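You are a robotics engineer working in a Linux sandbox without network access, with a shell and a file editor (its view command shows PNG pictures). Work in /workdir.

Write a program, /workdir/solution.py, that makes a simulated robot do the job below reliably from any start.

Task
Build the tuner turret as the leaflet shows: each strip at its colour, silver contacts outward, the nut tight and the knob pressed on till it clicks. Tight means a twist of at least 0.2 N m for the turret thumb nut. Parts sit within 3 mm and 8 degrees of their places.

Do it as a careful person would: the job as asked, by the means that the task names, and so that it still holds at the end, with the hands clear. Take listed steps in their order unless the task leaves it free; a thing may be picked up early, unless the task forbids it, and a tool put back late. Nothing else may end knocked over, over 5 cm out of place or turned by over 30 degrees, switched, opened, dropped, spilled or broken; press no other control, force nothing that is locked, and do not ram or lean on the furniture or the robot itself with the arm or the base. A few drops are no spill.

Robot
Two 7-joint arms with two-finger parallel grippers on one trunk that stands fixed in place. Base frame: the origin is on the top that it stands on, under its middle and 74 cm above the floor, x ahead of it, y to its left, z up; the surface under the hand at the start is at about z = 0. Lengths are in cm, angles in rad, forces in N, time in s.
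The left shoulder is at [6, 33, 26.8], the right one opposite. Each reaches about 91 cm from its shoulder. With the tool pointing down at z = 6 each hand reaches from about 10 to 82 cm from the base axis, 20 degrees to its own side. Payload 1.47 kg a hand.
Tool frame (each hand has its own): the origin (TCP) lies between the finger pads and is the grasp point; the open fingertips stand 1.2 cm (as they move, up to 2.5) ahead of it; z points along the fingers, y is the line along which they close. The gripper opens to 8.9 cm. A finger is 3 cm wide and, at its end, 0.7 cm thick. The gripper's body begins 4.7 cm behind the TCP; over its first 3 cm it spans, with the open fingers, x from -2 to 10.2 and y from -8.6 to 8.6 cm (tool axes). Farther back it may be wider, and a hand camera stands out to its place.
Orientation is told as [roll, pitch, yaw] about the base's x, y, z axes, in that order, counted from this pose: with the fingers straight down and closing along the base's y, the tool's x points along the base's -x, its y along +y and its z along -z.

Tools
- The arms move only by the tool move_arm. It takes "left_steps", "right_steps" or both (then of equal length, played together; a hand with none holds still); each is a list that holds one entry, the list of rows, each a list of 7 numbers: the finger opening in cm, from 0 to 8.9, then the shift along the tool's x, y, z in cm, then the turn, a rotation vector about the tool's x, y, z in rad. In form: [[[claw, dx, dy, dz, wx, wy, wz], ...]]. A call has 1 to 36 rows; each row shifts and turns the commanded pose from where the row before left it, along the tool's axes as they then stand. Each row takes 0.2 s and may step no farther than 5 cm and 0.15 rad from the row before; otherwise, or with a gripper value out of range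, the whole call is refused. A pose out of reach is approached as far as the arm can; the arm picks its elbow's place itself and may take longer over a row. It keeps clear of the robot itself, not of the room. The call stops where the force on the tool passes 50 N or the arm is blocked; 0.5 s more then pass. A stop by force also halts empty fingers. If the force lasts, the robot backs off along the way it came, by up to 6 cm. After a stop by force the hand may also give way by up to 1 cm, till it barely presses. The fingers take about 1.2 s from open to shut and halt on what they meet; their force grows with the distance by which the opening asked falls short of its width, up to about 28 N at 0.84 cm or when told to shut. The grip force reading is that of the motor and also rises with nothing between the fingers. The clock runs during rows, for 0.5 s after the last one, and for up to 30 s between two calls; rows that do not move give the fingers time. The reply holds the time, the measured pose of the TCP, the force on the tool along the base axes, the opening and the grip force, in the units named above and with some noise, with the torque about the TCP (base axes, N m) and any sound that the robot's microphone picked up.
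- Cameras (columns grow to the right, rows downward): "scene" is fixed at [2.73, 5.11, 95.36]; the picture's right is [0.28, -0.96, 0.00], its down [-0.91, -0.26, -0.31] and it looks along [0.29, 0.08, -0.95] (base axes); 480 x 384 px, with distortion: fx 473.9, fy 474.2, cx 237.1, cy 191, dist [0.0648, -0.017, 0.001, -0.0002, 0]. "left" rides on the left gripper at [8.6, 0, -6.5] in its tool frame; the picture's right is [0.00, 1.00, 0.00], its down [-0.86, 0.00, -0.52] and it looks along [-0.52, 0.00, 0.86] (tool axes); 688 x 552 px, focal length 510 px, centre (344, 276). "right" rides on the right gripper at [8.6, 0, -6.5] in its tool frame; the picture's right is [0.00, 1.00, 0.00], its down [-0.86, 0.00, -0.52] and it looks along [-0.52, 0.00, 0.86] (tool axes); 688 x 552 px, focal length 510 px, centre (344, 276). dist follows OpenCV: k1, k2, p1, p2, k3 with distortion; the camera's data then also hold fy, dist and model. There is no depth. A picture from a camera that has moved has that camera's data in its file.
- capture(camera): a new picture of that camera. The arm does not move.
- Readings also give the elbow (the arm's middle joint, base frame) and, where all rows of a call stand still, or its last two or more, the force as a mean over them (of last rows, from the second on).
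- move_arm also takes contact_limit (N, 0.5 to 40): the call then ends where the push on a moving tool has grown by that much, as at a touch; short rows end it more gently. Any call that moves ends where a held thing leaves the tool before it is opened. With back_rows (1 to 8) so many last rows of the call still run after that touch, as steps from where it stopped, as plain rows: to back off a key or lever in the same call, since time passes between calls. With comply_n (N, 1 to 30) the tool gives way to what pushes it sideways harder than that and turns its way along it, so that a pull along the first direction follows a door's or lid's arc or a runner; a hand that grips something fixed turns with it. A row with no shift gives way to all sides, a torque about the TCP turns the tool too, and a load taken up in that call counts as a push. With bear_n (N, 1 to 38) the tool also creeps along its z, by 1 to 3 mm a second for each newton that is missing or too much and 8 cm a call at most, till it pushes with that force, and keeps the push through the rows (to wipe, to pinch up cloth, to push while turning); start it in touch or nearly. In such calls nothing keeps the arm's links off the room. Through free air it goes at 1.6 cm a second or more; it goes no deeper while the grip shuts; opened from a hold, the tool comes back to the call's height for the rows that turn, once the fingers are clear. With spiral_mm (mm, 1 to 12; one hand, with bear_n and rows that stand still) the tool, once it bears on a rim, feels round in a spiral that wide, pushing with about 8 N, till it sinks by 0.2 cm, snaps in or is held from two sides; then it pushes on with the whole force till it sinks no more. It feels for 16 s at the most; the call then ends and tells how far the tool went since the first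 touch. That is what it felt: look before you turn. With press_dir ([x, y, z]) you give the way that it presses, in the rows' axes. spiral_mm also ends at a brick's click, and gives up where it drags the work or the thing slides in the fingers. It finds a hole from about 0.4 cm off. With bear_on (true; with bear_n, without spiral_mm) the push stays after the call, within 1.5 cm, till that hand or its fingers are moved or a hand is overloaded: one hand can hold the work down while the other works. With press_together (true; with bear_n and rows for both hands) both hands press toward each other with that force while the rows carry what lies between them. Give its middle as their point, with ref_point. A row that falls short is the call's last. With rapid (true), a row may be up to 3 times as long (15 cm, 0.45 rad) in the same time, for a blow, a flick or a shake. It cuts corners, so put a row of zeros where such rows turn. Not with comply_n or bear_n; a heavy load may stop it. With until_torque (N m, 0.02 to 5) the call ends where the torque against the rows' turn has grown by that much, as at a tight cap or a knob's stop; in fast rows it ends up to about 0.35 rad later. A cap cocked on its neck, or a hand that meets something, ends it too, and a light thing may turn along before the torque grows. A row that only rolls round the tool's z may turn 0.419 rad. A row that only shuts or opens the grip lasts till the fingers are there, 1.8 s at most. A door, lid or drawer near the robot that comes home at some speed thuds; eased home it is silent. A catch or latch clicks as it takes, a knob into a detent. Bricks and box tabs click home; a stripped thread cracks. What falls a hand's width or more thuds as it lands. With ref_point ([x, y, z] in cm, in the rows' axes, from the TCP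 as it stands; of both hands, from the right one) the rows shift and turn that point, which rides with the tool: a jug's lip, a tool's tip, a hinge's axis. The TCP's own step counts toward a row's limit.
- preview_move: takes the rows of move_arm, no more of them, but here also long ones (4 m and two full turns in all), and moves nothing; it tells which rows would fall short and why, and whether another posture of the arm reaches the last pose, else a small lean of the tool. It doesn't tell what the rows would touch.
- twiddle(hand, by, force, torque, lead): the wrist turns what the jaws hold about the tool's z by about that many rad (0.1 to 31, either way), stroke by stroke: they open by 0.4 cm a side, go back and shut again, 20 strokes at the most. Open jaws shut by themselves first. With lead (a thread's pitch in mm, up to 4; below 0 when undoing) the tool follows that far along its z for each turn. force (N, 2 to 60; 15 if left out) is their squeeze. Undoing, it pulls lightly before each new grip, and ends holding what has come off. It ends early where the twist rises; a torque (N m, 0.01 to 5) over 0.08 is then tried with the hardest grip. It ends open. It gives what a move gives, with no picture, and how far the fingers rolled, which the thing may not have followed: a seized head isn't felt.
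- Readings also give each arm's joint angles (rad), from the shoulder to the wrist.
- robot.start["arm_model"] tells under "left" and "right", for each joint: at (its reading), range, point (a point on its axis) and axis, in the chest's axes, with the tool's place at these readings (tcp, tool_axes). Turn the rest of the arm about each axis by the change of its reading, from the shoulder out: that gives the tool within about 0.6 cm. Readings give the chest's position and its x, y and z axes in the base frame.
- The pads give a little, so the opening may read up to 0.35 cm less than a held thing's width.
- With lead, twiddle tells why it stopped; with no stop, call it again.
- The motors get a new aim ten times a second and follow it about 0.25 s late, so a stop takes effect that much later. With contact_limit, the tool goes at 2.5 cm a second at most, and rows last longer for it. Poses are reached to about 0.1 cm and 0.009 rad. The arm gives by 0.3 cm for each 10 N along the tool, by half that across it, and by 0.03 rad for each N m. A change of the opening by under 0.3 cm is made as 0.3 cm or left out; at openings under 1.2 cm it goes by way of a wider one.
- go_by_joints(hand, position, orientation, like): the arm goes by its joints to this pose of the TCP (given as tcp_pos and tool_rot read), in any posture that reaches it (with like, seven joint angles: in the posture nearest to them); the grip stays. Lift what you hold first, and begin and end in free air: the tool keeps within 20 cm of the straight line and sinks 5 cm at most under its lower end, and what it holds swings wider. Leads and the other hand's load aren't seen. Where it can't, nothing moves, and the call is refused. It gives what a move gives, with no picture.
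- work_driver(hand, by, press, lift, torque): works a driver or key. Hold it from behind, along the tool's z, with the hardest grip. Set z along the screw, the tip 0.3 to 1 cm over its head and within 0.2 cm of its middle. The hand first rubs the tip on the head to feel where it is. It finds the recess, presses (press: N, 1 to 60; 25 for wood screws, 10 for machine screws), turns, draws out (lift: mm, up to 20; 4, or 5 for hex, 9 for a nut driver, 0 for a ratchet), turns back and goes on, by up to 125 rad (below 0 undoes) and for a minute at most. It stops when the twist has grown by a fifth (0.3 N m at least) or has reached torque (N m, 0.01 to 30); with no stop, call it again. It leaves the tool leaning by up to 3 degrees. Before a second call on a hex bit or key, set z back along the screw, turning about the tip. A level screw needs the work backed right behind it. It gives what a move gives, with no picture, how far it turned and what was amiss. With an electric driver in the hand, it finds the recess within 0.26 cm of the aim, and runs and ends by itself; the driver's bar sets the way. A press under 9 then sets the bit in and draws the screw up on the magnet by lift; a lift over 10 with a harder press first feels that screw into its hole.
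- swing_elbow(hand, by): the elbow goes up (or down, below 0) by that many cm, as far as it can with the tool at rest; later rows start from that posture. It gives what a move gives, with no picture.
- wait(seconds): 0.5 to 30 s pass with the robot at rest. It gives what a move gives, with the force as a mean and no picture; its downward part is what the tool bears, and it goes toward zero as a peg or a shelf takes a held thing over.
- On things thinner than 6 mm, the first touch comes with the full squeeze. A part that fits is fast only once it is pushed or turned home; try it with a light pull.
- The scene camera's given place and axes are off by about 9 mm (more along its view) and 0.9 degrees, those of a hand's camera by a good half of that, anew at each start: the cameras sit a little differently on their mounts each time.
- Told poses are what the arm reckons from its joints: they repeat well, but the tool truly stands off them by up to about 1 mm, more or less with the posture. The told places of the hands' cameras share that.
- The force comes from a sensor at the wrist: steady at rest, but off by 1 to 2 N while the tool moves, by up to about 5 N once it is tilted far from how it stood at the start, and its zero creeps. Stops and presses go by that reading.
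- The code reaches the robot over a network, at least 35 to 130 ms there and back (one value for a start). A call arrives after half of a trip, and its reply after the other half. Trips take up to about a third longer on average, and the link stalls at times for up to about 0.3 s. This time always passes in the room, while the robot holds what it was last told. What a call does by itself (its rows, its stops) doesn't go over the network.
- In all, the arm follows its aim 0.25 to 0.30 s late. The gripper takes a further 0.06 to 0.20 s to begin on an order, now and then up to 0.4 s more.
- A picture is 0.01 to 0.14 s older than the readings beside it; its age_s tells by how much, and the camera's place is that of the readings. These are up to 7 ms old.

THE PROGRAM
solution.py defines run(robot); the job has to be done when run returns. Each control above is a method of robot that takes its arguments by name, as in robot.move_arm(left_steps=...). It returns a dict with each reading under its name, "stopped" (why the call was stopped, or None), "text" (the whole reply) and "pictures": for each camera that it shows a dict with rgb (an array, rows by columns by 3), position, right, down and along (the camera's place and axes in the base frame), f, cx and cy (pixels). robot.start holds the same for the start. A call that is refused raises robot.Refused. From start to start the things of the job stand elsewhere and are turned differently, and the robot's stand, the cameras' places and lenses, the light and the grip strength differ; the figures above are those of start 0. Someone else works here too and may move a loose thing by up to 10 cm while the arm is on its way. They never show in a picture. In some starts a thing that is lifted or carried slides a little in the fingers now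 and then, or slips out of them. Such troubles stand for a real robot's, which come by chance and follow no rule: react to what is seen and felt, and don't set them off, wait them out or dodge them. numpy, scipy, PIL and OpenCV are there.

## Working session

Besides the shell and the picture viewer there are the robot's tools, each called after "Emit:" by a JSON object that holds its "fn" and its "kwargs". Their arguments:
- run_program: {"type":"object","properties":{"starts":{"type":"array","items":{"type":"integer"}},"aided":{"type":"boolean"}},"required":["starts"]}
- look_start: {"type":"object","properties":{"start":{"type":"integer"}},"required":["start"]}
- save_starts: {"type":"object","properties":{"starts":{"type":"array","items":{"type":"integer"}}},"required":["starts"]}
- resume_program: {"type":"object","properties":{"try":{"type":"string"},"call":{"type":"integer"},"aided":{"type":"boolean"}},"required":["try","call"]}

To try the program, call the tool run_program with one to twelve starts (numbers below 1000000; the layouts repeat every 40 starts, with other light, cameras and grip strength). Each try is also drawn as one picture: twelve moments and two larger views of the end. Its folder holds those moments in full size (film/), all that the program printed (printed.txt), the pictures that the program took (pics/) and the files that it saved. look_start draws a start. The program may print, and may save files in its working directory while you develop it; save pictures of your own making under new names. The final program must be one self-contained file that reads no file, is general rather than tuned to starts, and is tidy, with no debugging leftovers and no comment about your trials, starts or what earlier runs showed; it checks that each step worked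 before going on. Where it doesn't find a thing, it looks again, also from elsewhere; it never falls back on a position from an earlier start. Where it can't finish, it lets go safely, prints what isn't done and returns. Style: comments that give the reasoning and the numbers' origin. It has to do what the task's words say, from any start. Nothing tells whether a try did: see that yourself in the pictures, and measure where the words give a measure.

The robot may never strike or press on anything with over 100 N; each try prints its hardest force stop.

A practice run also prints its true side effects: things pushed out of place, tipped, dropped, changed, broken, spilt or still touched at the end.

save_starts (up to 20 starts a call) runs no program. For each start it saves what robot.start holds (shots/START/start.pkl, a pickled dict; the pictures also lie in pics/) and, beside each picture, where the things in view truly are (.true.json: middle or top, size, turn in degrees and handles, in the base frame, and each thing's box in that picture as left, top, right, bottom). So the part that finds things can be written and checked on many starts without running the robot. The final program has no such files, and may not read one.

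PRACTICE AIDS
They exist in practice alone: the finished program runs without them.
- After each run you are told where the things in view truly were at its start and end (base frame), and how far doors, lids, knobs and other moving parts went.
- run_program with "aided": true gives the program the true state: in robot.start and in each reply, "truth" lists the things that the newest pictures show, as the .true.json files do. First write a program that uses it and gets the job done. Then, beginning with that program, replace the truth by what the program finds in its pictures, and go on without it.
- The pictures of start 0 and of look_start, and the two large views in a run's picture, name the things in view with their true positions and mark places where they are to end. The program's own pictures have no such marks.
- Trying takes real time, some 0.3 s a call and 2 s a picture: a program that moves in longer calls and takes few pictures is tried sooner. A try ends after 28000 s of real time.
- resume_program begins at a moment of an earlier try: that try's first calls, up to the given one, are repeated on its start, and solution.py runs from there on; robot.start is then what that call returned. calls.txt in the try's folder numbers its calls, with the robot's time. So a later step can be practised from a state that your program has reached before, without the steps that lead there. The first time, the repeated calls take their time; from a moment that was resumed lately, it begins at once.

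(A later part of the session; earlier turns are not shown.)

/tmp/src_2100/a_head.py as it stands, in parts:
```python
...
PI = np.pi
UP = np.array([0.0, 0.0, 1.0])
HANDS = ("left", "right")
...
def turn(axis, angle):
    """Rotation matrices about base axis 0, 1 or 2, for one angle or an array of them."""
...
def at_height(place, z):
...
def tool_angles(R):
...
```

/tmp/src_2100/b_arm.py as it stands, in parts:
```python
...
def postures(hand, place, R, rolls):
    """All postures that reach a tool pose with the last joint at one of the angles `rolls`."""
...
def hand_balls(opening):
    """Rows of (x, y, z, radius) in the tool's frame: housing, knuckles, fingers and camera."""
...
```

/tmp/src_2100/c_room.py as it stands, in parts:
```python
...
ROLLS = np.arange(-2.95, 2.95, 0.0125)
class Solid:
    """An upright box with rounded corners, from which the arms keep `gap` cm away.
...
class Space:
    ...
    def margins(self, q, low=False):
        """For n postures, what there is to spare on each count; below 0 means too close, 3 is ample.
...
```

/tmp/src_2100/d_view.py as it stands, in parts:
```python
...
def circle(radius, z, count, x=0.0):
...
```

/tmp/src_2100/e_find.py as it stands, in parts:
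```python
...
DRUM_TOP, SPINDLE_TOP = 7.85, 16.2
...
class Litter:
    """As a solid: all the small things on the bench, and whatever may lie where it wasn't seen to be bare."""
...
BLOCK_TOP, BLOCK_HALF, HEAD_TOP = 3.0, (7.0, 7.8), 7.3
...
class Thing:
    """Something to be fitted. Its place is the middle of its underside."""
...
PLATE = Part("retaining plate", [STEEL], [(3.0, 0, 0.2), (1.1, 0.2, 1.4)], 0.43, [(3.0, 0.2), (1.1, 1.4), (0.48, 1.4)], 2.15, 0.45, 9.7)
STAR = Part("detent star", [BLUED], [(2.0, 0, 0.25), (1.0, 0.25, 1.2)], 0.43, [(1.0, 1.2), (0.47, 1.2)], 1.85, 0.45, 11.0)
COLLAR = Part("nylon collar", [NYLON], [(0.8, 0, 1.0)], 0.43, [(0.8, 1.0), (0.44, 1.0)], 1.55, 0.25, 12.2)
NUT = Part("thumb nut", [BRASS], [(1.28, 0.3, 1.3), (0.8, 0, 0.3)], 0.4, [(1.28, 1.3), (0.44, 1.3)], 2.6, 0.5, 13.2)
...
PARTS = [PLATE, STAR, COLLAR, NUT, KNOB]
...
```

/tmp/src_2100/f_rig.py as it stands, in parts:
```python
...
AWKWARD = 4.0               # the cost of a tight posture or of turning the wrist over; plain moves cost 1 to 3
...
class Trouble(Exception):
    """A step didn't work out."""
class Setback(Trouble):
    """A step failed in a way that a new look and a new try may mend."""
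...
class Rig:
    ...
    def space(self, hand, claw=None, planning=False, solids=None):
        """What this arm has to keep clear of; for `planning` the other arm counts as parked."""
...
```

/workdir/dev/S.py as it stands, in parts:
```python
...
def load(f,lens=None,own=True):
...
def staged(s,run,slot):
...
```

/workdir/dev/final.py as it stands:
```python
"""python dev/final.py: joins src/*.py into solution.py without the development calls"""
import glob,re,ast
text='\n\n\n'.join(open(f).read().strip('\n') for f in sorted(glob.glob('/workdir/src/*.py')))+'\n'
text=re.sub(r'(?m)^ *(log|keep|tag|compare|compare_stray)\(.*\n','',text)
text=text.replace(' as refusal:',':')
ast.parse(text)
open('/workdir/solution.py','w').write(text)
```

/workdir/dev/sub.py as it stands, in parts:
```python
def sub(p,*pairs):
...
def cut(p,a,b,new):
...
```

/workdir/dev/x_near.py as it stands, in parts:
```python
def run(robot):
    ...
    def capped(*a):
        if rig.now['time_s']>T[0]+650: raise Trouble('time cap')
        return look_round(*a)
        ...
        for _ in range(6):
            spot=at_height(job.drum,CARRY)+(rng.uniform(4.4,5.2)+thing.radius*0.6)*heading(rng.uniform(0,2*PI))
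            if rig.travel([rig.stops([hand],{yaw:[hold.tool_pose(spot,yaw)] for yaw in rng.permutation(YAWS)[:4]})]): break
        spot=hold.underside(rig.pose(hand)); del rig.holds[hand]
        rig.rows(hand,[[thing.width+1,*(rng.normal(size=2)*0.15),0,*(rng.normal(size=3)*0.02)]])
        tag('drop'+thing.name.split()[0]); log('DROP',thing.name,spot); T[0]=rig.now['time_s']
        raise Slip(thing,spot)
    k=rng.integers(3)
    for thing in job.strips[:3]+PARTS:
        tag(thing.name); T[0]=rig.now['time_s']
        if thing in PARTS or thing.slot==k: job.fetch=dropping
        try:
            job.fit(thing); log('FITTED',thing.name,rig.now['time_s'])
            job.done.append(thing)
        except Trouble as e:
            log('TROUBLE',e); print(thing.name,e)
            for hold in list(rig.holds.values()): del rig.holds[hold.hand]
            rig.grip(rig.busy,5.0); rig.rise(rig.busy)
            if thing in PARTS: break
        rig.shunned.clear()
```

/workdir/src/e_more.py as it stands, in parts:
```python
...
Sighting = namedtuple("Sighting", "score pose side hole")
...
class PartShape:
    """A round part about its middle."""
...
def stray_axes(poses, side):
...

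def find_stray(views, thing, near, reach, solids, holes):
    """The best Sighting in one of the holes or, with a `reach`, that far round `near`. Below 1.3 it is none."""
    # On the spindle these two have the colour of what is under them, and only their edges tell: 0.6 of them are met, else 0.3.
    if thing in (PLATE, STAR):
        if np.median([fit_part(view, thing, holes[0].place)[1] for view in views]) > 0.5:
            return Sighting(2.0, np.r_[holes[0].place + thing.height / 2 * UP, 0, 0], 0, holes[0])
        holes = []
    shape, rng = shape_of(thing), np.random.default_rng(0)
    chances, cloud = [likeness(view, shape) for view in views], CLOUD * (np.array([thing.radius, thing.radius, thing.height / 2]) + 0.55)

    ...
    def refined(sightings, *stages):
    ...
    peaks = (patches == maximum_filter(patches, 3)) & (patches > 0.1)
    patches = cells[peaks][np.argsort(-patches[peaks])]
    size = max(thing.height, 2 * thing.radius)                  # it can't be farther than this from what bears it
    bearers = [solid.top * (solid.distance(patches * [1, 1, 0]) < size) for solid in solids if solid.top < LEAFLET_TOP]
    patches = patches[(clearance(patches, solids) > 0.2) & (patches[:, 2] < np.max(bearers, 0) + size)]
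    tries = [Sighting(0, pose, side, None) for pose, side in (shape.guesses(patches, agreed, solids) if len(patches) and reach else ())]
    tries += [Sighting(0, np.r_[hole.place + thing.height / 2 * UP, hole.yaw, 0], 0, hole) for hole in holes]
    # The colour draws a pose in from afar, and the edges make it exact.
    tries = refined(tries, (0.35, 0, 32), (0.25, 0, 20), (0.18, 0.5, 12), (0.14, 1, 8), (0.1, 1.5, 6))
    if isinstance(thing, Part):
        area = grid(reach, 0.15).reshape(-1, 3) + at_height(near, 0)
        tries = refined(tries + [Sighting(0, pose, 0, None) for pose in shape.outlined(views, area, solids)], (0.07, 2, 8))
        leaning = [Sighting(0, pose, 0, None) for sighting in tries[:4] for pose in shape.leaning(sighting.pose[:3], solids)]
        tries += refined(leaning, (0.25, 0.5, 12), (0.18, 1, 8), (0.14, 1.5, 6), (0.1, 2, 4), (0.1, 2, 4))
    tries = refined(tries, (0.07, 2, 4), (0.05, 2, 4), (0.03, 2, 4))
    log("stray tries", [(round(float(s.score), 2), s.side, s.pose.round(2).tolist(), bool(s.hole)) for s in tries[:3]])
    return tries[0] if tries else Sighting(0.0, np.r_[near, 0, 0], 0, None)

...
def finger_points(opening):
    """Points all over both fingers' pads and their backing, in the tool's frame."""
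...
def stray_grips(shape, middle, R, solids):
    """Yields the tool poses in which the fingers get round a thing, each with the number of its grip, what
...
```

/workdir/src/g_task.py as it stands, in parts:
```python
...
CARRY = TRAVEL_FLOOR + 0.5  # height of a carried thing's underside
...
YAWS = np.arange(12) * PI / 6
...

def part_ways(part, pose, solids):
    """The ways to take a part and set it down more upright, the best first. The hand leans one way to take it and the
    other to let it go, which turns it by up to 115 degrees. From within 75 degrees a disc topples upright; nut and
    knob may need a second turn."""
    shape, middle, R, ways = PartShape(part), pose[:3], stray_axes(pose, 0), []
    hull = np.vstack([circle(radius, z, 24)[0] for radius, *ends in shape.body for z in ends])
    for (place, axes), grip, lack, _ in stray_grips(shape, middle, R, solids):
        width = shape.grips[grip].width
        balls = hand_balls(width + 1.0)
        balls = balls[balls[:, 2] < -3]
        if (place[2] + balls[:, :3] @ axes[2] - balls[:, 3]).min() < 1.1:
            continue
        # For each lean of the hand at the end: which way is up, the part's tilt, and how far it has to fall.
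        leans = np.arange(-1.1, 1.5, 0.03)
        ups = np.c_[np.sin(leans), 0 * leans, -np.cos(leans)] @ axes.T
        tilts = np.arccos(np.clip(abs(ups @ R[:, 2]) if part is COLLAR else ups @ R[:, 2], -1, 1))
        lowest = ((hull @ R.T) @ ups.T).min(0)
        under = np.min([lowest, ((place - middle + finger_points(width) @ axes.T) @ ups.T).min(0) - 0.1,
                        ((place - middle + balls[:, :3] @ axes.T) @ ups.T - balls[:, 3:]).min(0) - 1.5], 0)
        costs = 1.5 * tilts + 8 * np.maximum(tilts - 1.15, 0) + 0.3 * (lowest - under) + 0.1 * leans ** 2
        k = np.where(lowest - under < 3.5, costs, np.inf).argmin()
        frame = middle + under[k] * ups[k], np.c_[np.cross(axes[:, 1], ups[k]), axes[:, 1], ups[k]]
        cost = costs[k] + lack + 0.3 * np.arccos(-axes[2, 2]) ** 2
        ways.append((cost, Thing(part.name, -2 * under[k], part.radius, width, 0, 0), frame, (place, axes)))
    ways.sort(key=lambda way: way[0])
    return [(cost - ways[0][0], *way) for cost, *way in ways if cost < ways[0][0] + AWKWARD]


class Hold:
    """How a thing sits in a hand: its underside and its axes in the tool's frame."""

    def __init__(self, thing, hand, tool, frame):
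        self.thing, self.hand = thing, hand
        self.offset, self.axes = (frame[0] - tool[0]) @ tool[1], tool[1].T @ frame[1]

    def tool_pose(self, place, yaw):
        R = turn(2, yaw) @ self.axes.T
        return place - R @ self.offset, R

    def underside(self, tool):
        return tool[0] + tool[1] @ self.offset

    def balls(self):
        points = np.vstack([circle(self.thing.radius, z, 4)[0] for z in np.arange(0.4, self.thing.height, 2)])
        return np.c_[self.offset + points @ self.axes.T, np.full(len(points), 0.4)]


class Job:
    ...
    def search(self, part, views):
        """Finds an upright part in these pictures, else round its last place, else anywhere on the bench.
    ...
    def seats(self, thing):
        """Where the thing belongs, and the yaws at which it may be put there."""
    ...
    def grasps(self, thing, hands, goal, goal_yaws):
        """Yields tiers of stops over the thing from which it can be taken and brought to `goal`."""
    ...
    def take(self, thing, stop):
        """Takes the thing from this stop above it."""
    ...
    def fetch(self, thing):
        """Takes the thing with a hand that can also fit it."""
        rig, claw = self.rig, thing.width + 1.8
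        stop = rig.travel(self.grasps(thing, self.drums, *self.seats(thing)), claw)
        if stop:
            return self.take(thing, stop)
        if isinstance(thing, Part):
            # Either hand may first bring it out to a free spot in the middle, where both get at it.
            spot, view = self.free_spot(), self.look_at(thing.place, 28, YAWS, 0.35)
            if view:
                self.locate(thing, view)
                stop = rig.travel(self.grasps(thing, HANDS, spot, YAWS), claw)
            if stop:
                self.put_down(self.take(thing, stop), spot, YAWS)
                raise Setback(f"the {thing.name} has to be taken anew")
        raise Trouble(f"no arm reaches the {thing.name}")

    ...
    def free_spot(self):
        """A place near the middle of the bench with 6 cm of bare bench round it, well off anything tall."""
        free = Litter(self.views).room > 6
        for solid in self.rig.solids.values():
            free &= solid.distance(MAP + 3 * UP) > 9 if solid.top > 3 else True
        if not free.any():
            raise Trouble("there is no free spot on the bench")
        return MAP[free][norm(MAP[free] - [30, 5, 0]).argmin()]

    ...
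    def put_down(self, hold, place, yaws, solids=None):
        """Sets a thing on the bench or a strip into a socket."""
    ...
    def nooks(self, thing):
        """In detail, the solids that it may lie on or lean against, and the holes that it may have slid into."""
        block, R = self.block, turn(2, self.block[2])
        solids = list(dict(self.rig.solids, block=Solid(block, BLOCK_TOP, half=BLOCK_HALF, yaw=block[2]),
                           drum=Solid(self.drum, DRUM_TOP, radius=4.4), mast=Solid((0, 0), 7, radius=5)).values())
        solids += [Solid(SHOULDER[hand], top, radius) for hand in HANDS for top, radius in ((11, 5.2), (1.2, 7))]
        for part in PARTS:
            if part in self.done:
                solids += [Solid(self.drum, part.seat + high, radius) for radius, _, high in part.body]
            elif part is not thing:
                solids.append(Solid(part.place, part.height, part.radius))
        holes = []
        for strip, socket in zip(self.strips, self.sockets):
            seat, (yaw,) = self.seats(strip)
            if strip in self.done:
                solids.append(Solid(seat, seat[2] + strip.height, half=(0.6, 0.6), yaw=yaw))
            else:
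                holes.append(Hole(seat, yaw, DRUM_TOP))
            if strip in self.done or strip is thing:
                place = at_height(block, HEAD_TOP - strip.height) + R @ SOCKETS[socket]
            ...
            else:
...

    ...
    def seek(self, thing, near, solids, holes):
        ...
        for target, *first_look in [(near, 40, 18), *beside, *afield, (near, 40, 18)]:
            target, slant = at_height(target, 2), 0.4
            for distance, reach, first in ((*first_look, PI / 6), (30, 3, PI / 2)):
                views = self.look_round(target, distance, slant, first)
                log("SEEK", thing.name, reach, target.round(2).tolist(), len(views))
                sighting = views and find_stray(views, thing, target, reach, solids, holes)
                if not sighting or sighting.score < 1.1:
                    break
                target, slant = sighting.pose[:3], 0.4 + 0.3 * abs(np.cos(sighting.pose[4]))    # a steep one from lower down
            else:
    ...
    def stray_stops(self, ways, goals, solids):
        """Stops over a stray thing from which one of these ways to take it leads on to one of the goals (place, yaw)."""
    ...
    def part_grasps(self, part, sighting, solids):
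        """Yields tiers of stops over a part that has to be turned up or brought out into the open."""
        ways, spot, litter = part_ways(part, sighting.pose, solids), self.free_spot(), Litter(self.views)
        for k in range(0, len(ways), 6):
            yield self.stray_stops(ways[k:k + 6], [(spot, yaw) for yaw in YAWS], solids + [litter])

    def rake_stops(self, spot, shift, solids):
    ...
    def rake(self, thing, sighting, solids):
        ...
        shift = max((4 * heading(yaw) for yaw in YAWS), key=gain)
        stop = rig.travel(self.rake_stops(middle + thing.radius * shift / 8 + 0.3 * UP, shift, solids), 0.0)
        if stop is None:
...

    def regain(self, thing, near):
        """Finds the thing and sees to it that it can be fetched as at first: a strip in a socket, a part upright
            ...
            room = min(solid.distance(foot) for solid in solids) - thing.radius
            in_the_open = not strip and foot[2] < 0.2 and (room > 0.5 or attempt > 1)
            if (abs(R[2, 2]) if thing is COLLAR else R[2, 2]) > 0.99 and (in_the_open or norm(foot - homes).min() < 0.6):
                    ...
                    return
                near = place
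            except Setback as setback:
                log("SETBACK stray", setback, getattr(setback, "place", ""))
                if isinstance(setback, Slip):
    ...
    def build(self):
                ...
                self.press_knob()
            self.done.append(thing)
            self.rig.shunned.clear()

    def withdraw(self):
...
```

View /workdir/viz/t.png

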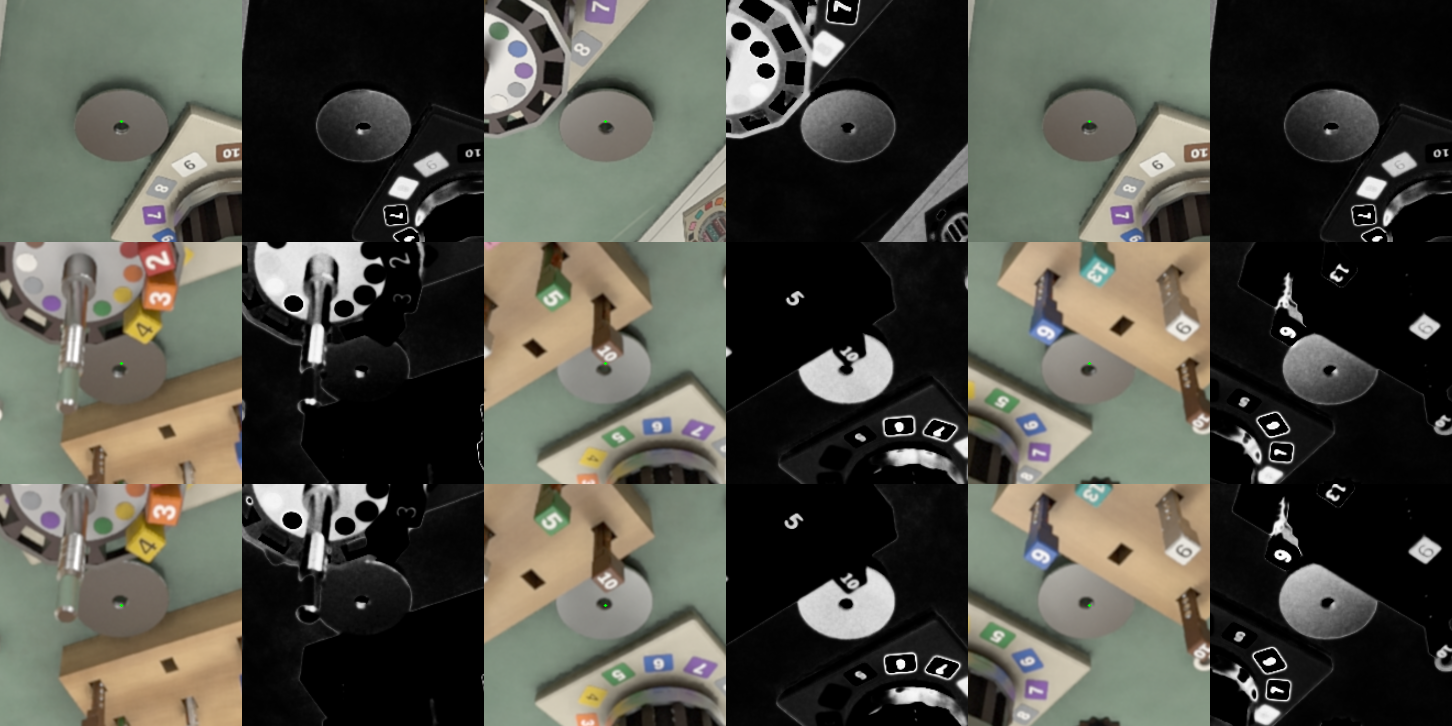

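```bash
cd /workdir && grep -n "\.colours" src/*.py | cut -c1-170; cat dev/sub.py; sed -n 337,362p src/e_find.py; python - <<'E'
import cv2,numpy as np
im=cv2.imread('/workdir/viz/t.png')[:,:,::-1]/255.
raw=im**(1/0.8)*230
for x,y in ((100,130),(620,140),(140,380),(1065,380),(630,385)): print(raw[y-3:y+3,x-3:x+3].mean((0,1)).round())
E
```

```text
src/e_find.py:300:        self.colours, self.body, self.bore, self.circles = colours, body, bore, circles
src/e_more.py:41:        self.colours = [COLOURS[STRIPS[strip.slot]]]
src/e_more.py:42:        self.rivals = [rgb for rgb in COLOURS.values() if rgb not in self.colours]
src/e_more.py:81:        self.colours, self.body = part.colours, np.array(part.body) - [0, half, half]
src/e_more.py:167:    own = np.min([misfit(rgb * LAMPS, 1.0) for rgb in shape.colours], 0)
def sub(p,*pairs):
    p='/workdir/'+p; s=open(p).read()
    for a,b in pairs:
        assert s.count(a)==1,(p,s.count(a),a); s=s.replace(a,b)
    open(p,'w').write(s)
def cut(p,a,b,new):
    p='/workdir/'+p; s=open(p).read(); i=s.index(a); j=s.index(b,i) if b else len(s)
    open(p,'w').write(s[:i]+new+s[j:])
        score -= 2 * max(0, 0.3 - toothed)
    if part is KNOB:
        score -= 2 * max(0, toothed - 0.12)
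    return score, place


def spot_part(view, part):
    """All that looks like this part in a view, as (score, place)."""
    pixels = view.pixels(MAP + 0.5 * UP)
    bench = np.where(view.shows(pixels), view.sample(pixels, view.bench), 0.5).astype(np.float32)
    radius = norm(grid(part.radius + 1.2, MAP_STEP))
    inside = (radius > part.bore) & (radius < part.radius)
    around = (radius > part.radius + 0.4) & (radius < part.radius + 1.2)
    scores = cv2.filter2D(bench, -1, around / around.sum() - inside / inside.sum())
    peaks = (scores > 0.42) & (scores == cv2.dilate(scores, np.ones((11, 11))))
    return [match_part(view, part, place) for place in MAP[peaks]]


def clutter(view, part, yaw):
    """The share of the ground under the fingers that isn't bare when they take a part at this yaw."""
    ground = grid(2.4, 0.3).reshape(-1, 3)
    ground = ground[np.abs(ground[:, 0]) < 1.9]
    ground[:, 1] += np.sign(ground[:, 1]) * part.width / 2
    ground = ground @ turn(2, yaw).T + part.place
    pixels = view.pixels(ground)
    itself = hidden(ground, view.camera()[0], part.place, [(r + 0.5, low, high) for r, low, high in part.body])
[73. 67. 60.]
[92. 85. 78.]
[78. 68. 59.]
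[108. 103.  96.]
[106. 106. 102.]
```

```bash
cd /workdir && cp -r src /tmp/src_2205 && python - <<'E'
exec(open('dev/sub.py').read())
sub('src/e_more.py',
('''def find_stray(views, thing, near, reach, solids, holes):
    """The best Sighting in one of the holes or, with a `reach`, that far round `near`. Below 1.3 it is none."""''',
'''def find_stray(views, thing, near, reach, solids, holes, earlier=()):
    """The best Sighting in one of the holes or, with a `reach`, that far round `near`. Below 1.3 it is none.

    `earlier` sightings are tried again, since bare metal changes its colour with what it mirrors."""'''),
('''    tries = refined(tries, (0.35, 0, 32), (0.25, 0, 20), (0.18, 0.5, 12), (0.14, 1, 8), (0.1, 1.5, 6))
''','''    tries = refined(tries, (0.35, 0, 32), (0.25, 0, 20), (0.18, 0.5, 12), (0.14, 1, 8))
    tries = refined(tries + list(earlier), (0.1, 1.5, 6))
'''))
sub('src/g_task.py',
('''            target, slant = at_height(target, 2), 0.4
''','''            target, slant, earlier = at_height(target, 2), 0.4, []
'''),
('''find_stray(views, thing, target, reach, solids, holes)
                if not sighting or sighting.score < 1.1:
                    break
''','''find_stray(views, thing, target, reach, solids, holes, earlier)
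                if not sighting or sighting.score < 1.1:
                    break
                earlier = [sighting]
'''))
cut('src/g_task.py','def part_ways(','class Hold:','''def part_ways(part, pose, solids):
    """The ways to take a part and set it down more upright, then those that only move it as it lies, the best first.

    The hand leans one way to take it and the other to let it go, which turns it by up to 115 degrees. From within
    75 degrees a disc topples upright; nut and knob may need a second turn."""
    shape, middle, R, turning, moving = PartShape(part), pose[:3], stray_axes(pose, 0), [], []
    hull = np.vstack([circle(radius, z, 24)[0] for radius, *ends in shape.body for z in ends])
    for (place, axes), grip, lack, _ in stray_grips(shape, middle, R, solids):
        width = shape.grips[grip].width
        balls = hand_balls(width + 1.0)
        balls = balls[balls[:, 2] < -3]
        if (place[2] + balls[:, :3] @ axes[2] - balls[:, 3]).min() < 1.1:
            continue
        # For each lean of the hand at the end: which way is up, the part's tilt, and how far it has to fall.
        leans = np.r_[np.arctan2(axes[2, 0], -axes[2, 2]), np.arange(-1.1, 1.5, 0.03)]
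        ups = np.c_[np.sin(leans), 0 * leans, -np.cos(leans)] @ axes.T
        tilts = np.arccos(np.clip(abs(ups @ R[:, 2]) if part is COLLAR else ups @ R[:, 2], -1, 1))
        lowest = ((hull @ R.T) @ ups.T).min(0)
        under = np.min([lowest, ((place - middle + finger_points(width) @ axes.T) @ ups.T).min(0) - 0.1,
                        ((place - middle + balls[:, :3] @ axes.T) @ ups.T - balls[:, 3:]).min(0) - 1.5], 0)
        costs = 1.5 * tilts + 8 * np.maximum(tilts - 1.15, 0) + 0.3 * (lowest - under) + 0.1 * leans ** 2
        best = np.where(lowest - under < 3.5, costs, np.inf).argmin()
        for ways, k, cost in ((turning, best, costs[best]), (moving, 0, 0.0)):
            frame = middle + under[k] * ups[k], np.c_[np.cross(axes[:, 1], ups[k]), axes[:, 1], ups[k]]
            ways.append((cost + lack + 0.3 * np.arccos(-axes[2, 2]) ** 2,
                         Thing(part.name, -2 * under[k], part.radius, width, 0, 0), frame, (place, axes)))
    turning, moving = (sorted(ways, key=lambda way: way[0]) for ways in (turning, moving))
    return [(cost - turning[0][0], *way) for cost, *way in turning if cost < turning[0][0] + AWKWARD], moving


''')
sub('src/g_task.py',('''        ways, spot, litter = part_ways(part, sighting.pose, solids), self.free_spot(), Litter(self.views)
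        for k in range(0, len(ways), 6):
            yield self.stray_stops(ways[k:k + 6], [(spot, yaw) for yaw in YAWS], solids + [litter])
''','''        spot, litter = self.free_spot(), Litter(self.views)
        for ways in part_ways(part, sighting.pose, solids):
            for k in range(0, len(ways), 6):
                yield self.stray_stops(ways[k:k + 6], [(spot, yaw) for yaw in YAWS], solids + [litter])
'''))
E
cat > /tmp/p4.py <<'E'
exec(open('/workdir/dev/ds.py').read())
import time
for run,pose in (('046_start170',[32.33,-0.98,0.7,-0.13,PI]),('046_start171',[30.37,19.13,0.7,-0.88,PI]),('046_start173',[17.15,34.,1.07,8.05,2.68])):
    job=staged(int(run[-3:]),run,3)
    solids,holes=job.nooks(PLATE)
    for p in (pose,[*job.free_spot()[:2],0.7,0,PI]):
        s=Sighting(2,np.array(p),0,None); t=time.time(); print(run,np.round(p,1))
        for k,tier in enumerate(job.part_grasps(PLATE,s,solids)):
            if tier:
                st=min(tier,key=lambda s:s.cost); thing,frame,tool,*_=st.choice
                print('  tier',k,len(tier),round(st.cost,1),st.hand,tool_angles(tool[1]),'end tilt',round(np.degrees(np.arccos(np.clip(frame[1][:,2]@stray_axes(s.pose,0)[:,2],-1,1)))),round(time.time()-t))
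                if st.cost<AWKWARD: break
E
time python /tmp/p4.py; grep -n "^class Litter" -A22 src/*.py | cut -c1-190
```

```text
046_start170 [32.3 -1.   0.7 -0.1  3.1]
  tier 10 736 0.0 left [0.   0.   0.39] end tilt 180 37
046_start170 [33.2 -7.6  0.7  0.   3.1]
  tier 8 33 6.3 left [ 0.    0.96 -1.57] end tilt 72 23
  tier 9 57 2.2 right [-0.    0.96 -1.05] end tilt 72 28
046_start171 [30.4 19.1  0.7 -0.9  3.1]
  tier 4 138 0.0 left [ 0.    0.26 -1.4 ] end tilt 180 19
046_start171 [34.  -4.2  0.7  0.   3.1]
  tier 0 160 0.4 right [ 0.   -0.59  2.62] end tilt 66 10
046_start173 [17.2 34.   1.1  8.   2.7]
046_start173 [30.   5.   0.7  0.   3.1]
  tier 0 494 1.2 right [ 0.   -0.59  2.62] end tilt 66 9
src/e_find.py:151:class Litter:
src/e_find.py-152-    """As a solid: all the small things on the bench, and whatever may lie where it wasn't seen to be bare."""
src/e_find.py-153-
src/e_find.py-154-    gap = 0.0
src/e_find.py-155-
src/e_find.py-156-    def __init__(self, views):
src/e_find.py-157-        self.room = cv2.distanceTransform(bench_map(views)[0].astype(np.uint8), cv2.DIST_L2, 5) * MAP_STEP
src/e_find.py-158-
src/e_find.py-159-    def distance(self, points):
src/e_find.py-160-        return np.hypot(map_values(self.room, points), np.maximum(points[..., 2] - 3.0, 0))
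src/e_find.py-161-
src/e_find.py-162-
src/e_find.py-163-LEAFLET_TOP = 30.0          # they are 26.5 cm tall
src/e_find.py-164-
src/e_find.py-165-
src/e_find.py-166-def find_leaflets(bare, paper):
src/e_find.py-167-    """The leaflets that stand at the back of the bench, as solids, from their bottom edges."""
src/e_find.py-168-    paper, found = paper.copy(), []
src/e_find.py-169-    wide = cv2.morphologyEx(bare.astype(np.uint8), cv2.MORPH_OPEN, np.ones((9, 9)))      # a grey printed line may pass for bench
src/e_find.py-170-    depth, along = np.arange(33, 62, 0.4), np.arange(-70, 70, 0.5)
src/e_find.py-171-    for _ in range(2):
src/e_find.py-172-        best = 0, None, None
src/e_find.py-173-        for yaw in np.arange(-0.6, 0.61, 0.02):
real	1m59.417s
user	1m59.608s
sys	0m0.556s
```

```bash
cd /workdir && python - <<'E'
exec(open('dev/sub.py').read())
sub('src/g_task.py',('middle + thing.radius * shift / 8 + 0.3 * UP','middle + shift / 12 + 0.3 * UP'))
sub('dev/x_near.py',("job.strips[:3]+PARTS","PARTS"),("T[0]+650","T[0]+550"),
("            if thing in PARTS: break\n","            job.done.append(thing)\n"))
E
python dev/build.py dev/hooks.py dev/x_near.py
```

```text
(no output)
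```

Emit:
{"fn": "run_program", "kwargs": {"starts": [170,174], "aided": true}}

```text
start 170: the program ran to its end; ended at 2641 s after 1388 calls; force stops 0; side effects: none; picture: runs/047_start170/film.png
truly, at the start (base frame, cm): red channel strip middle [23.3, 16.8, 3.9], turned -113.0 degrees; orange channel strip middle [23.3, 29.8, 3.9], turned -113.0 degrees; yellow channel strip middle [26.4, 24.2, 3.9], turned -113.0 degrees; green channel strip middle [29.4, 18.5, 3.9], turned -113.0 degrees; blue channel strip middle [18.7, 18.7, 3.9], turned -113.0 degrees; purple channel strip middle [32.5, 25.9, 3.9], turned -113.0 degrees; grey channel strip middle [21.8, 26.1, 3.9], turned -113.0 degrees; white channel strip middle [24.8, 20.5, 3.9], turned -113.0 degrees; brown channel strip middle [27.9, 14.8, 3.9], turned -113.0 degrees; black channel strip middle [27.9, 27.8, 3.9], turned -113.0 degrees; pink channel strip middle [31.0, 22.2, 3.9], turned -113.0 degrees; teal channel strip middle [20.2, 22.4, 3.9], turned -113.0 degrees; retaining plate middle [23.9, -20.2, 0.7], turned 86.0 degrees; detent star middle [24.6, -9.7, 0.6], turned -29.0 degrees; nylon collar middle [28.4, -26.8, 0.5], turned 90.0 degrees; turret thumb nut middle [9.3, -5.2, 0.7], turned 2.0 degrees
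truly, at the end (base frame, cm): red channel strip middle [23.3, 16.8, 3.9], turned -113.0 degrees; orange channel strip middle [23.3, 29.8, 3.9], turned -113.0 degrees; yellow channel strip middle [26.4, 24.2, 3.9], turned -113.0 degrees; green channel strip middle [29.4, 18.5, 3.9], turned -113.0 degrees; blue channel strip middle [18.7, 18.8, 3.9], turned -113.0 degrees; purple channel strip middle [32.6, 25.9, 3.9], turned -113.0 degrees; grey channel strip middle [21.8, 26.1, 3.9], turned -113.0 degrees; white channel strip middle [24.8, 20.5, 3.9], turned -113.0 degrees; brown channel strip middle [27.9, 14.9, 3.9], turned -113.0 degrees; black channel strip middle [28.0, 27.9, 3.9], turned -113.0 degrees; pink channel strip middle [31.0, 22.2, 3.9], turned -113.0 degrees; teal channel strip middle [20.2, 22.4, 3.9], turned -113.0 degrees; retaining plate middle [22.0, 3.0, 10.4], turned 144.0 degrees; detent star middle [31.4, -6.2, 1.0], turned -119.0 degrees; nylon collar middle [35.4, 15.2, 0.5], turned 122.0 degrees; turret thumb nut middle [33.4, -6.1, 1.3], turned -1.0 degrees
detent star time cap
nylon collar no arm reaches the nylon collar
thumb nut time cap
knob time cap

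start 174: the program ran to its end; ended at 2068 s after 1149 calls; force stops 0; side effects: none; picture: runs/047_start174/film.png
truly, at the start (base frame, cm): red channel strip middle [23.5, 21.1, 3.9], turned -97.0 degrees; yellow channel strip middle [24.6, 29.1, 3.9], turned -97.0 degrees; green channel strip middle [29.0, 24.5, 3.9], turned -97.0 degrees; blue channel strip middle [18.6, 21.8, 3.9], turned -97.0 degrees; purple channel strip middle [30.0, 32.4, 3.9], turned -97.0 degrees; grey channel strip middle [19.6, 29.7, 3.9], turned -97.0 degrees; white channel strip middle [24.0, 25.1, 3.9], turned -97.0 degrees; brown channel strip middle [28.5, 20.5, 3.9], turned -97.0 degrees; black channel strip middle [25.1, 33.0, 3.9], turned -97.0 degrees; pink channel strip middle [29.5, 28.4, 3.9], turned -97.0 degrees; teal channel strip middle [19.1, 25.8, 3.9], turned -97.0 degrees; retaining plate middle [21.8, -5.2, 0.7], turned -159.0 degrees; detent star middle [35.5, -7.7, 0.6], turned -94.0 degrees; nylon collar middle [42.7, -9.6, 0.5], turned 148.0 degrees; turret thumb nut middle [10.6, 4.5, 0.7], turned -26.0 degrees; channel knob middle [17.2, -17.0, 1.0], turned -147.0 degrees
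truly, at the end (base frame, cm): red channel strip middle [23.5, 21.1, 3.9], turned -97.0 degrees; orange channel strip middle [20.1, 33.7, 3.9], turned -97.0 degrees; yellow channel strip middle [24.6, 29.1, 3.9], turned -97.0 degrees; green channel strip middle [29.0, 24.5, 3.9], turned -97.0 degrees; blue channel strip middle [18.6, 21.8, 3.9], turned -97.0 degrees; purple channel strip middle [30.0, 32.4, 3.9], turned -97.0 degrees; grey channel strip middle [19.6, 29.7, 3.9], turned -97.0 degrees; white channel strip middle [24.0, 25.1, 3.9], turned -97.0 degrees; brown channel strip middle [28.5, 20.5, 3.9], turned -97.0 degrees; black channel strip middle [25.1, 33.0, 3.9], turned -97.0 degrees; pink channel strip middle [29.5, 28.4, 3.9], turned -97.0 degrees; teal channel strip middle [19.1, 25.8, 3.9], turned -97.0 degrees; retaining plate middle [27.0, 8.0, 10.4], turned -82.0 degrees; detent star middle [28.2, 16.8, 1.3], turned -11.0 degrees; nylon collar middle [22.0, 5.9, 1.9], turned -127.0 degrees; channel knob middle [27.0, 8.0, 16.4], turned -72.0 degrees
detent star time cap
nylon collar time cap
```

```bash
cd /workdir; for d in runs/047_*; do echo == $d; grep -h "^DROP\|^STRAY\|^rake\|^BEFORE\|^AFTER\|^SETBACK\|^TROUBLE\|^facing\|^stray [lr]\|^FITTED\|^search" $d/log.txt | cut -c1-150 | head -62; done
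```

```text
== runs/047_start170
search retaining plate (np.float64(0.9822843670845032), array([ 23.91, -20.12,   0.  ]))
search detent star (np.float64(0.99994295835495), array([24.5 , -9.59,  0.  ]))
search nylon collar (np.float64(0.9958493113517761), array([ 28.47, -26.84,   0.  ]))
search thumb nut (np.float64(0.9896947741508484), array([ 9.21, -5.2 ,  0.  ]))
search knob (np.float64(0.8856388330459595), array([  6.06, -17.53,   0.  ]))
DROP retaining plate [22.99  9.41 18.  ]
SETBACK the retaining plate slipped out of the fingers [22.99  9.41 18.  ]
STRAY retaining plate score 1.75 side 0 hole False [22.14 12.66  2.11  4.36  0.58] err [ 0.04 -0.04 -0.09] tilt 33 33
stray right lay 6.0 0.1 [22.13 12.64  2.91] [ 0.    0.26 -1.92] [33.2 -7.4  0. ] 0.0
STRAY retaining plate score 1.65 side 0 hole False [33.23 -7.4   0.7   0.28  0.  ] err [-0.07 -0.    0.  ] tilt 0 0
FITTED retaining plate 697.0
DROP detent star [17.59  7.32 17.99]
SETBACK the detent star slipped out of the fingers [17.59  7.32 17.99]
STRAY detent star score 1.66 side 0 hole False [17.68  7.24  2.    0.71  3.14] err [ 0.18 -0.16 -0.2 ] tilt 180 170
stray right lay 4.3 0.6 [17.38  7.6   4.21] [ 0.   -0.26 -0.86] [33.2 -7.4  0. ] 0.0
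TROUBLE time cap
DROP nylon collar [26.24  0.13 18.06]
SETBACK the nylon collar slipped out of the fingers [26.24  0.13 18.06]
STRAY nylon collar score 2.12 side 0 hole False [35.39 15.16  0.5   0.05  0.  ] err [-0.01 -0.04  0.  ] tilt 0 180
TROUBLE no arm reaches the nylon collar
DROP thumb nut [23.21  8.61 18.03]
SETBACK the thumb nut slipped out of the fingers [23.21  8.61 18.03]
STRAY thumb nut score 1.95 side 0 hole False [25.2   8.55  2.68 -0.04  1.57] err [ 0.1  -0.05 -0.02] tilt 90 90
BEFORE ([25.1, 8.6, 2.7], 90) drum [22.01  3.01  3.15]
rake left (np.float64(4.1887902047863905), np.float64(3.141592653589793)) [4. 0. 0.]
AFTER ([27.1, 8.6, 2.1], 180)
STRAY thumb nut score 2.23 side 0 hole False [27.17  8.52  2.05 -0.42  3.14] err [ 0.07 -0.08 -0.05] tilt 180 180
stray left lay 2.56 0.6 [27.17  8.52  4.07] [ 0.    0.   -2.52] [33.2 -7.4  0. ] 0.0
STRAY thumb nut score 2.1 side 0 hole False [33.05 -6.94  1.82 -0.41  3.19] err [ 0.05 -0.14 -0.08] tilt 183 180
stray right lay 2.56 1.9 [33.19 -8.25  2.78] [ 0.    1.05 -1.45] [33.2 -7.4  0. ] 1.57
SETBACK stray the fingers met something over the thumb nut 
TROUBLE time cap
DROP knob [19.52  8.69 18.07]
SETBACK the knob slipped out of the fingers [19.52  8.69 18.07]
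STRAY knob score 1.99 side 0 hole False [19.5   8.84  2.4   0.58  0.  ]
stray right lay 2.84 1.2 [19.21  9.29  4.51] [ 0.   -0.26 -0.99] [33.2 -7.4  0. ] 0.0
TROUBLE time cap
== runs/047_start174
search retaining plate (np.float64(0.9956770539283752), array([21.81, -5.11,  0.  ]))
search detent star (np.float64(0.9999072551727295), array([35.43, -7.77,  0.  ]))
search nylon collar (np.float64(0.9961013793945312), array([42.95, -9.67,  0.  ]))
search thumb nut (np.float64(0.987513542175293), array([10.78,  4.61,  0.  ]))
search knob (np.float64(0.9161909818649292), array([ 17.26, -16.91,   0.  ]))
DROP retaining plate [21.04 11.   17.99]
SETBACK the retaining plate slipped out of the fingers [21.04 11.   17.99]
STRAY retaining plate score 2.04 side 0 hole False [ 9.11 14.65  0.7   0.24  0.  ] err [0.01 0.05 0.  ] tilt 0 0
FITTED retaining plate 292.2
DROP detent star [28.05 14.37 18.  ]
SETBACK the detent star slipped out of the fingers [28.05 14.37 18.  ]
STRAY detent star score 1.6 side 0 hole False [27.82 16.29  1.4   1.5   0.46] err [ 0.02 -0.01  0.  ] tilt 26 24
BEFORE ([27.8, 16.3, 1.4], 24) drum [27.02  8.09  3.14]
rake left (np.float64(4.1887902047863905), np.float64(3.141592653589793)) [ 3.46 -2.    0.  ]
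AFTER ([28.1, 16.5, 1.4], 22)
TROUBLE time cap
DROP nylon collar [21.97  6.05 17.98]
SETBACK the nylon collar slipped out of the fingers [21.97  6.05 17.98]
STRAY nylon collar score 2.04 side 0 hole False [22.06  5.92  1.9  -0.49  0.  ] err [0.06 0.02 0.  ] tilt 0 0
BEFORE ([22.0, 5.9, 1.9], 0) drum [27.02  8.09  3.14]
rake right (np.float64(5.235987755982989), np.float64(0.7853981633974483)) [-3.46 -2.    0.  ]
AFTER ([22.0, 5.9, 1.9], 0)
STRAY nylon collar score 1.66 side 0 hole False [27.12  2.09  2.2   3.2   1.57] err [ 5.12 -3.81  0.3 ] tilt 90 0
BEFORE ([22.0, 5.9, 1.9], 0) drum [27.02  8.09  3.14]
rake left (np.float64(1.5707963267948966), np.float64(0.0)) [-0. -4.  0.]
AFTER ([22.0, 5.9, 1.9], 0)
STRAY nylon collar score 1.82 side 0 hole False [22.08  5.85  1.9  -0.48  0.  ] err [ 0.08 -0.05  0.  ] tilt 0 0
BEFORE ([22.0, 5.9, 1.9], 0) drum [27.02  8.09  3.14]
rake right (np.float64(5.235987755982989), np.float64(0.7853981633974483)) [-3.46 -2.    0.  ]
AFTER ([22.0, 5.9, 1.9], 0)
TROUBLE time cap
DROP thumb nut [32.84  9.24 18.02]
SETBACK the thumb nut slipped out of the fingers [32.84  9.24 18.02]
STRAY thumb nut score 2.28 side 0 hole False [32.07 10.57  2.05 -0.11  0.  ] err [-0.03  0.07 -0.05] tilt 0 0
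stray left lay 2.56 0.3 [32.89 10.93  4.39] [ 0.   -0.26 -2.73] [ 28.4 -11.6   0. ] 0.0
STRAY thumb nut score 2.19 side 0 hole False [ 28.31 -11.61   0.65   0.06   0.  ] err [ 0.01  0.09 -0.05] tilt 0 0
FITTED thumb nut 1722.3
DROP knob [27.42 14.37 18.07]
SETBACK the knob slipped out of the fingers [27.42 14.37 18.07]
STRAY knob score 1.67 side 0 hole False [27.29 14.81  2.85  3.72  0.25] err [0.09 0.01 0.05] tilt 14 15
stray left lay 2.84 5.2 [26.85 14.78  4.86] [ 0.21  0.   -1.53] [ 28.4 -11.6   0. ] 0.0
STRAY knob score 2.39 side 0 hole False [ 28.44 -11.63   1.    -0.01   0.  ] err [0.04 0.07 0.  ] tilt 0 0
FITTED knob 2068.2
```

```bash
cd /workdir && grep -n "TROUBLE no arm" -B14 runs/047_start170/log.txt | cut -c1-150; cat > /tmp/p5.py <<'E'
exec(open('/workdir/dev/ds.py').read())
run,pose=('047_start174',[22.06,5.92,1.9,-0.49,0])
job=staged(int(run[-3:]),run,12); job.done+=[PLATE,STAR]
solids,holes=job.nooks(COLLAR)
s=Sighting(2,np.array(pose),0,None)
ways=part_ways(COLLAR,s.pose,solids)[0]
print(len(ways))
for w in ways[:14]:
    cost,thing,frame,tool=w
    out=[]
    for h in HANDS:
        sp=job.rig.space(h,2.6,True,solids)
        for hh,low in ((CARRY,False),(0,True)):
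            q=postures(h,tool[0]+hh*UP,tool[1],ROLLS)
            if len(q):
                m=sp.margins(q,low); k=m.min(1).argmax(); out.append((h[0],hh,int(m[k].argmin()),round(float(m[k].min()),1)))
    print(round(cost,2),tool_angles(tool[1]),tool[0],out)
E
time python /tmp/p5.py 2>&1 | cut -c1-190
```

```text
902-leg left off 0.0 [40.23 14.68 36.68] 3.5
903-leg left off 0.01 [30.55 25.08 24.71] 4.6
904-leg left off 0.02 [26.78 26.4  23.42] 1.2
905-picture v138_left_dropnylon
906-SEEK nylon collar 3 [35.26, 15.18, 0.5] 3
907-stray tries [(2.12, 0, [35.39, 15.16, 0.5, 0.05, 0.0], False), (2.11, 0, [35.39, 15.15, 0.5, 0.07, 3.14], False), (1.78, 0, [35.36, 15.21, 0.8, 4.
908-STRAY nylon collar score 2.12 side 0 hole False [35.39 15.16  0.5   0.05  0.  ] err [-0.01 -0.04  0.  ] tilt 0 180
909-picture v139_left_dropnylon
910-travel left 0.0 0.5 [ 0.12 -0.47 -0.63  2.47 -0.11  1.15 -1.96]
911-leg left off 0.01 [31.31 24.44 22.86] 4.1
912-leg left off 0.02 [35.39 18.37 20.47] 4.4
913-picture v140_left_dropnylon
914-part nylon collar [35.42 15.19] 1.0 0.86
915-TRUTH nylon collar lying err [-0.02  0.01  0.  ] tilt 180 dyaw 2.0
916:TROUBLE no arm reaches the nylon collar
4
0.0 [0.   0.   0.56] [21.3   5.44  4.07] [('l', 18.0, 3, 4.6), ('l', 0, 13, -0.7), ('r', 18.0, 8, 4.8), ('r', 0, 13, -0.7)]
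0.0 [ 0.    0.   -2.58] [21.3   5.44  4.07] [('l', 18.0, 3, 4.6), ('l', 0, 24, -7.1), ('r', 18.0, 3, 5.3), ('r', 0, 24, -7.1)]
0.13 [0.   0.   0.03] [20.86  5.88  4.07] [('l', 18.0, 3, 4.9), ('l', 0, 13, -2.0), ('r', 18.0, 3, 4.8), ('r', 0, 13, -2.0)]
0.13 [ 0.    0.   -3.11] [20.86  5.88  4.07] [('l', 18.0, 3, 4.8), ('l', 0, 22, -6.0), ('r', 18.0, 3, 4.8), ('r', 0, 22, -6.0)]
real	0m11.471s
user	0m11.124s
sys	0m0.433s
```

```bash
cd /workdir && python - <<'E'
exec(open('dev/sub.py').read())
sub('src/g_task.py',
('''drum=Solid(self.drum, DRUM_TOP, radius=4.4), mast''','''drum=Solid(self.drum, DRUM_TOP, radius=4.4, gap=0.0), mast'''),
('''solids.append(Solid(seat, seat[2] + strip.height, half=(0.6, 0.6), yaw=yaw))''','''solids.append(Solid(seat, seat[2] + strip.height, half=(0.6, 0.6), yaw=yaw, gap=0.0))'''),
('''            if stop:
                self.put_down(self.take(thing, stop), spot, YAWS)
                raise Setback(f"the {thing.name} has to be taken anew")
        raise Trouble(f"no arm reaches the {thing.name}")
''','''            if stop:
                self.put_down(self.take(thing, stop), spot, YAWS)
            else:
                self.regain(thing, thing.place, hemmed_in=True)
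            raise Setback(f"the {thing.name} has to be taken anew")
        raise Trouble(f"no arm reaches the {thing.name}")
'''),
('''    def regain(self, thing, near):''','''    def regain(self, thing, near, hemmed_in=False):'''),
('''(room > 0.5 or attempt > 1)''','''(room > 0.5 and not hemmed_in or attempt > 1)'''),
('''                    return
                near = place
''','''                    return
                near, hemmed_in = place, False
'''),
('''            self.done.append(thing)
            self.rig.shunned.clear()
''','''            if thing is self.strips[-1]:
                self.rig.solids["block"].top = BLOCK_TOP
            self.done.append(thing)
            self.rig.shunned.clear()
'''))
E
cat > /tmp/p6.py <<'E'
exec(open('/workdir/dev/ds.py').read())
import time
run='047_start170'
job=staged(170,run,12); job.done+=[PLATE,STAR]
COLLAR.place=np.array([35.42,15.19,0]); COLLAR.view=load(f'/workdir/runs/{run}/v139*')
for top in (HEAD_TOP,BLOCK_TOP):
    job.rig.solids['block'].top=top
    print(top,len(next(job.grasps(COLLAR,job.drums,*job.seats(COLLAR)))),list(job.drums))
for run,part,pose in (('047_start174',COLLAR,[22.06,5.92,1.9,-0.49,0]),('047_start174',STAR,[27.82,16.29,1.4,1.5,0.46]),('047_start170',NUT,[25.2,8.55,2.68,-0.04,1.57])):
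    job=staged(int(run[-3:]),run,12); job.done+=PARTS[:PARTS.index(part)]
    solids,holes=job.nooks(part)
    s=Sighting(2,np.array(pose),0,None); t=time.time(); print(run,part.name)
    for k,tier in enumerate(job.part_grasps(part,s,solids)):
        if tier:
            st=min(tier,key=lambda s:s.cost); thing,frame,tool,*_=st.choice
            print('  tier',k,len(tier),round(st.cost,1),st.hand,tool_angles(tool[1]),round(time.time()-t))
            if st.cost<AWKWARD: break
E
time python /tmp/p6.py 2>&1 | cut -c1-190; grep -n "HEAD_TOP =\|BLOCK_TOP =\|BLOCK_TOP,.*=" src/*.py | head -3
```

```text
7.3 0 ['left', 'right']
3.0 219 ['left', 'right']
047_start174 nylon collar
  tier 0 149 5.1 right [0.   0.   0.56] 13
  tier 1 149 5.6 right [0.   0.   0.56] 20
047_start174 detent star
  tier 0 177 0.0 left [ 0.    0.   -1.64] 19
047_start170 thumb nut
  tier 0 102 1.1 right [-0.52  0.   -0.04] 12
src/e_find.py:196:BLOCK_TOP, BLOCK_HALF, HEAD_TOP = 3.0, (7.0, 7.8), 7.3
src/g_task.py:504:        solids = list(dict(self.rig.solids, block=Solid(block, BLOCK_TOP, half=BLOCK_HALF, yaw=block[2]),
real	1m6.316s
user	1m6.321s
sys	0m0.469s
```

```bash
cd /workdir && python - <<'E'
exec(open('dev/sub.py').read())
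sub('src/g_task.py',('if solid.top > 3 else True','if solid.top >= BLOCK_TOP else True'))
E
python dev/final.py && cat > dev/lint.py <<'E'
import ast,re,builtins
src=open('/workdir/solution.py').read(); tree=ast.parse(src)
loads={n.id for n in ast.walk(tree) if isinstance(n,ast.Name) and isinstance(n.ctx,ast.Load)}|{n.attr for n in ast.walk(tree) if isinstance(n,ast.Attribute) and isinstance(n.ctx,ast.Load)}
defined=set(dir(builtins))
for n in ast.walk(tree):
    if isinstance(n,(ast.Import,ast.ImportFrom)):
        for a in n.names:
            defined.add(a.asname or a.name)
            if (a.asname or a.name) not in loads: print('unused import',a.name)
    if isinstance(n,(ast.FunctionDef,ast.ClassDef)):
        defined.add(n.name)
        if n.name not in loads and not n.name.startswith('__') and n.name!='run': print('unused def',n.name,n.lineno)
    if isinstance(n,ast.Attribute) and isinstance(n.ctx,ast.Store) and n.attr not in loads: print('unused attr',n.attr,n.lineno)
    if isinstance(n,ast.Name) and isinstance(n.ctx,ast.Store):
        defined.add(n.id)
        if n.id not in loads and n.id!='_': print('unused name',n.id,n.lineno)
    if isinstance(n,ast.arg): defined.add(n.arg)
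    if isinstance(n,ast.ExceptHandler) and n.name: defined.add(n.name)
    if isinstance(n,ast.FunctionDef):
        l={m.id for m in ast.walk(n) if isinstance(m,ast.Name) and isinstance(m.ctx,ast.Load)}
        for m in ast.walk(n):
            if isinstance(m,ast.Name) and isinstance(m.ctx,ast.Store) and m.id not in l and m.id!='_': print('unused local',n.name,m.id,m.lineno)
        for a in n.args.args:
            if a.arg not in l and a.arg!='self': print('unused arg',n.name,a.arg,n.lineno)
for n in ast.walk(tree):
    if isinstance(n,ast.Name) and n.id not in defined: print('undefined',n.id,n.lineno)
L=src.split('\n'); print(len(L),'lines; over 130:',[i+1 for i,l in enumerate(L) if len(l)>130],'over 120:',sum(len(l)>120 for l in L))
print([l.strip()[:80] for l in L if re.search(r'truth|debug|trial|earlier run|\bopen\(|start \d|print\(',l)])
E
python dev/lint.py; sed -n 1,30p solution.py
```

```text
unused local find_head support 960
unused arg edges sight 1017
unused arg guesses agreed 1079
unused local true_star support 2184
2281 lines; over 130: [851, 991, 1075, 1106, 1154, 1169, 1176, 1221, 1228, 1242, 1249, 1451, 1554, 1622, 1695, 1725, 1754, 2138] over 120: 69
['def misses(trial):', 'return np.concatenate([((view.pixels(model(trial, view)[0][use]) - marked) * nor', 'def residuals(trial):', 'miss, scale = misses(trial), max(0.4, reach / 5)', 'return soft if doubt is None else np.r_[soft, (trial - guess) / doubt]', 'print(f"Stopped: {trouble}. Not done:", ", ".join(thing.name for thing in job.st', 'print(f"The arms aren\'t put away: {trouble}.")']
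from collections import namedtuple
from contextlib import suppress
from functools import cached_property
from itertools import chain, islice, product

import cv2
import numpy as np
from scipy.ndimage import maximum_filter
from scipy.optimize import least_squares, linear_sum_assignment
from scipy.spatial.transform import Rotation
from scipy.special import expit

PI = np.pi
UP = np.array([0.0, 0.0, 1.0])
HANDS = ("left", "right")


def other_hand(hand):
    return HANDS[1 - HANDS.index(hand)]


def turn(axis, angle):
    """Rotation matrices about base axis 0, 1 or 2, for one angle or an array of them."""
    angle = np.asarray(angle, float)
    i, j = (axis + 1) % 3, (axis + 2) % 3
    R = np.zeros(angle.shape + (3, 3))
    R[..., axis, axis] = 1
    R[..., i, i] = R[..., j, j] = np.cos(angle)
    R[..., j, i] = np.sin(angle)
    R[..., i, j] = -np.sin(angle)
```

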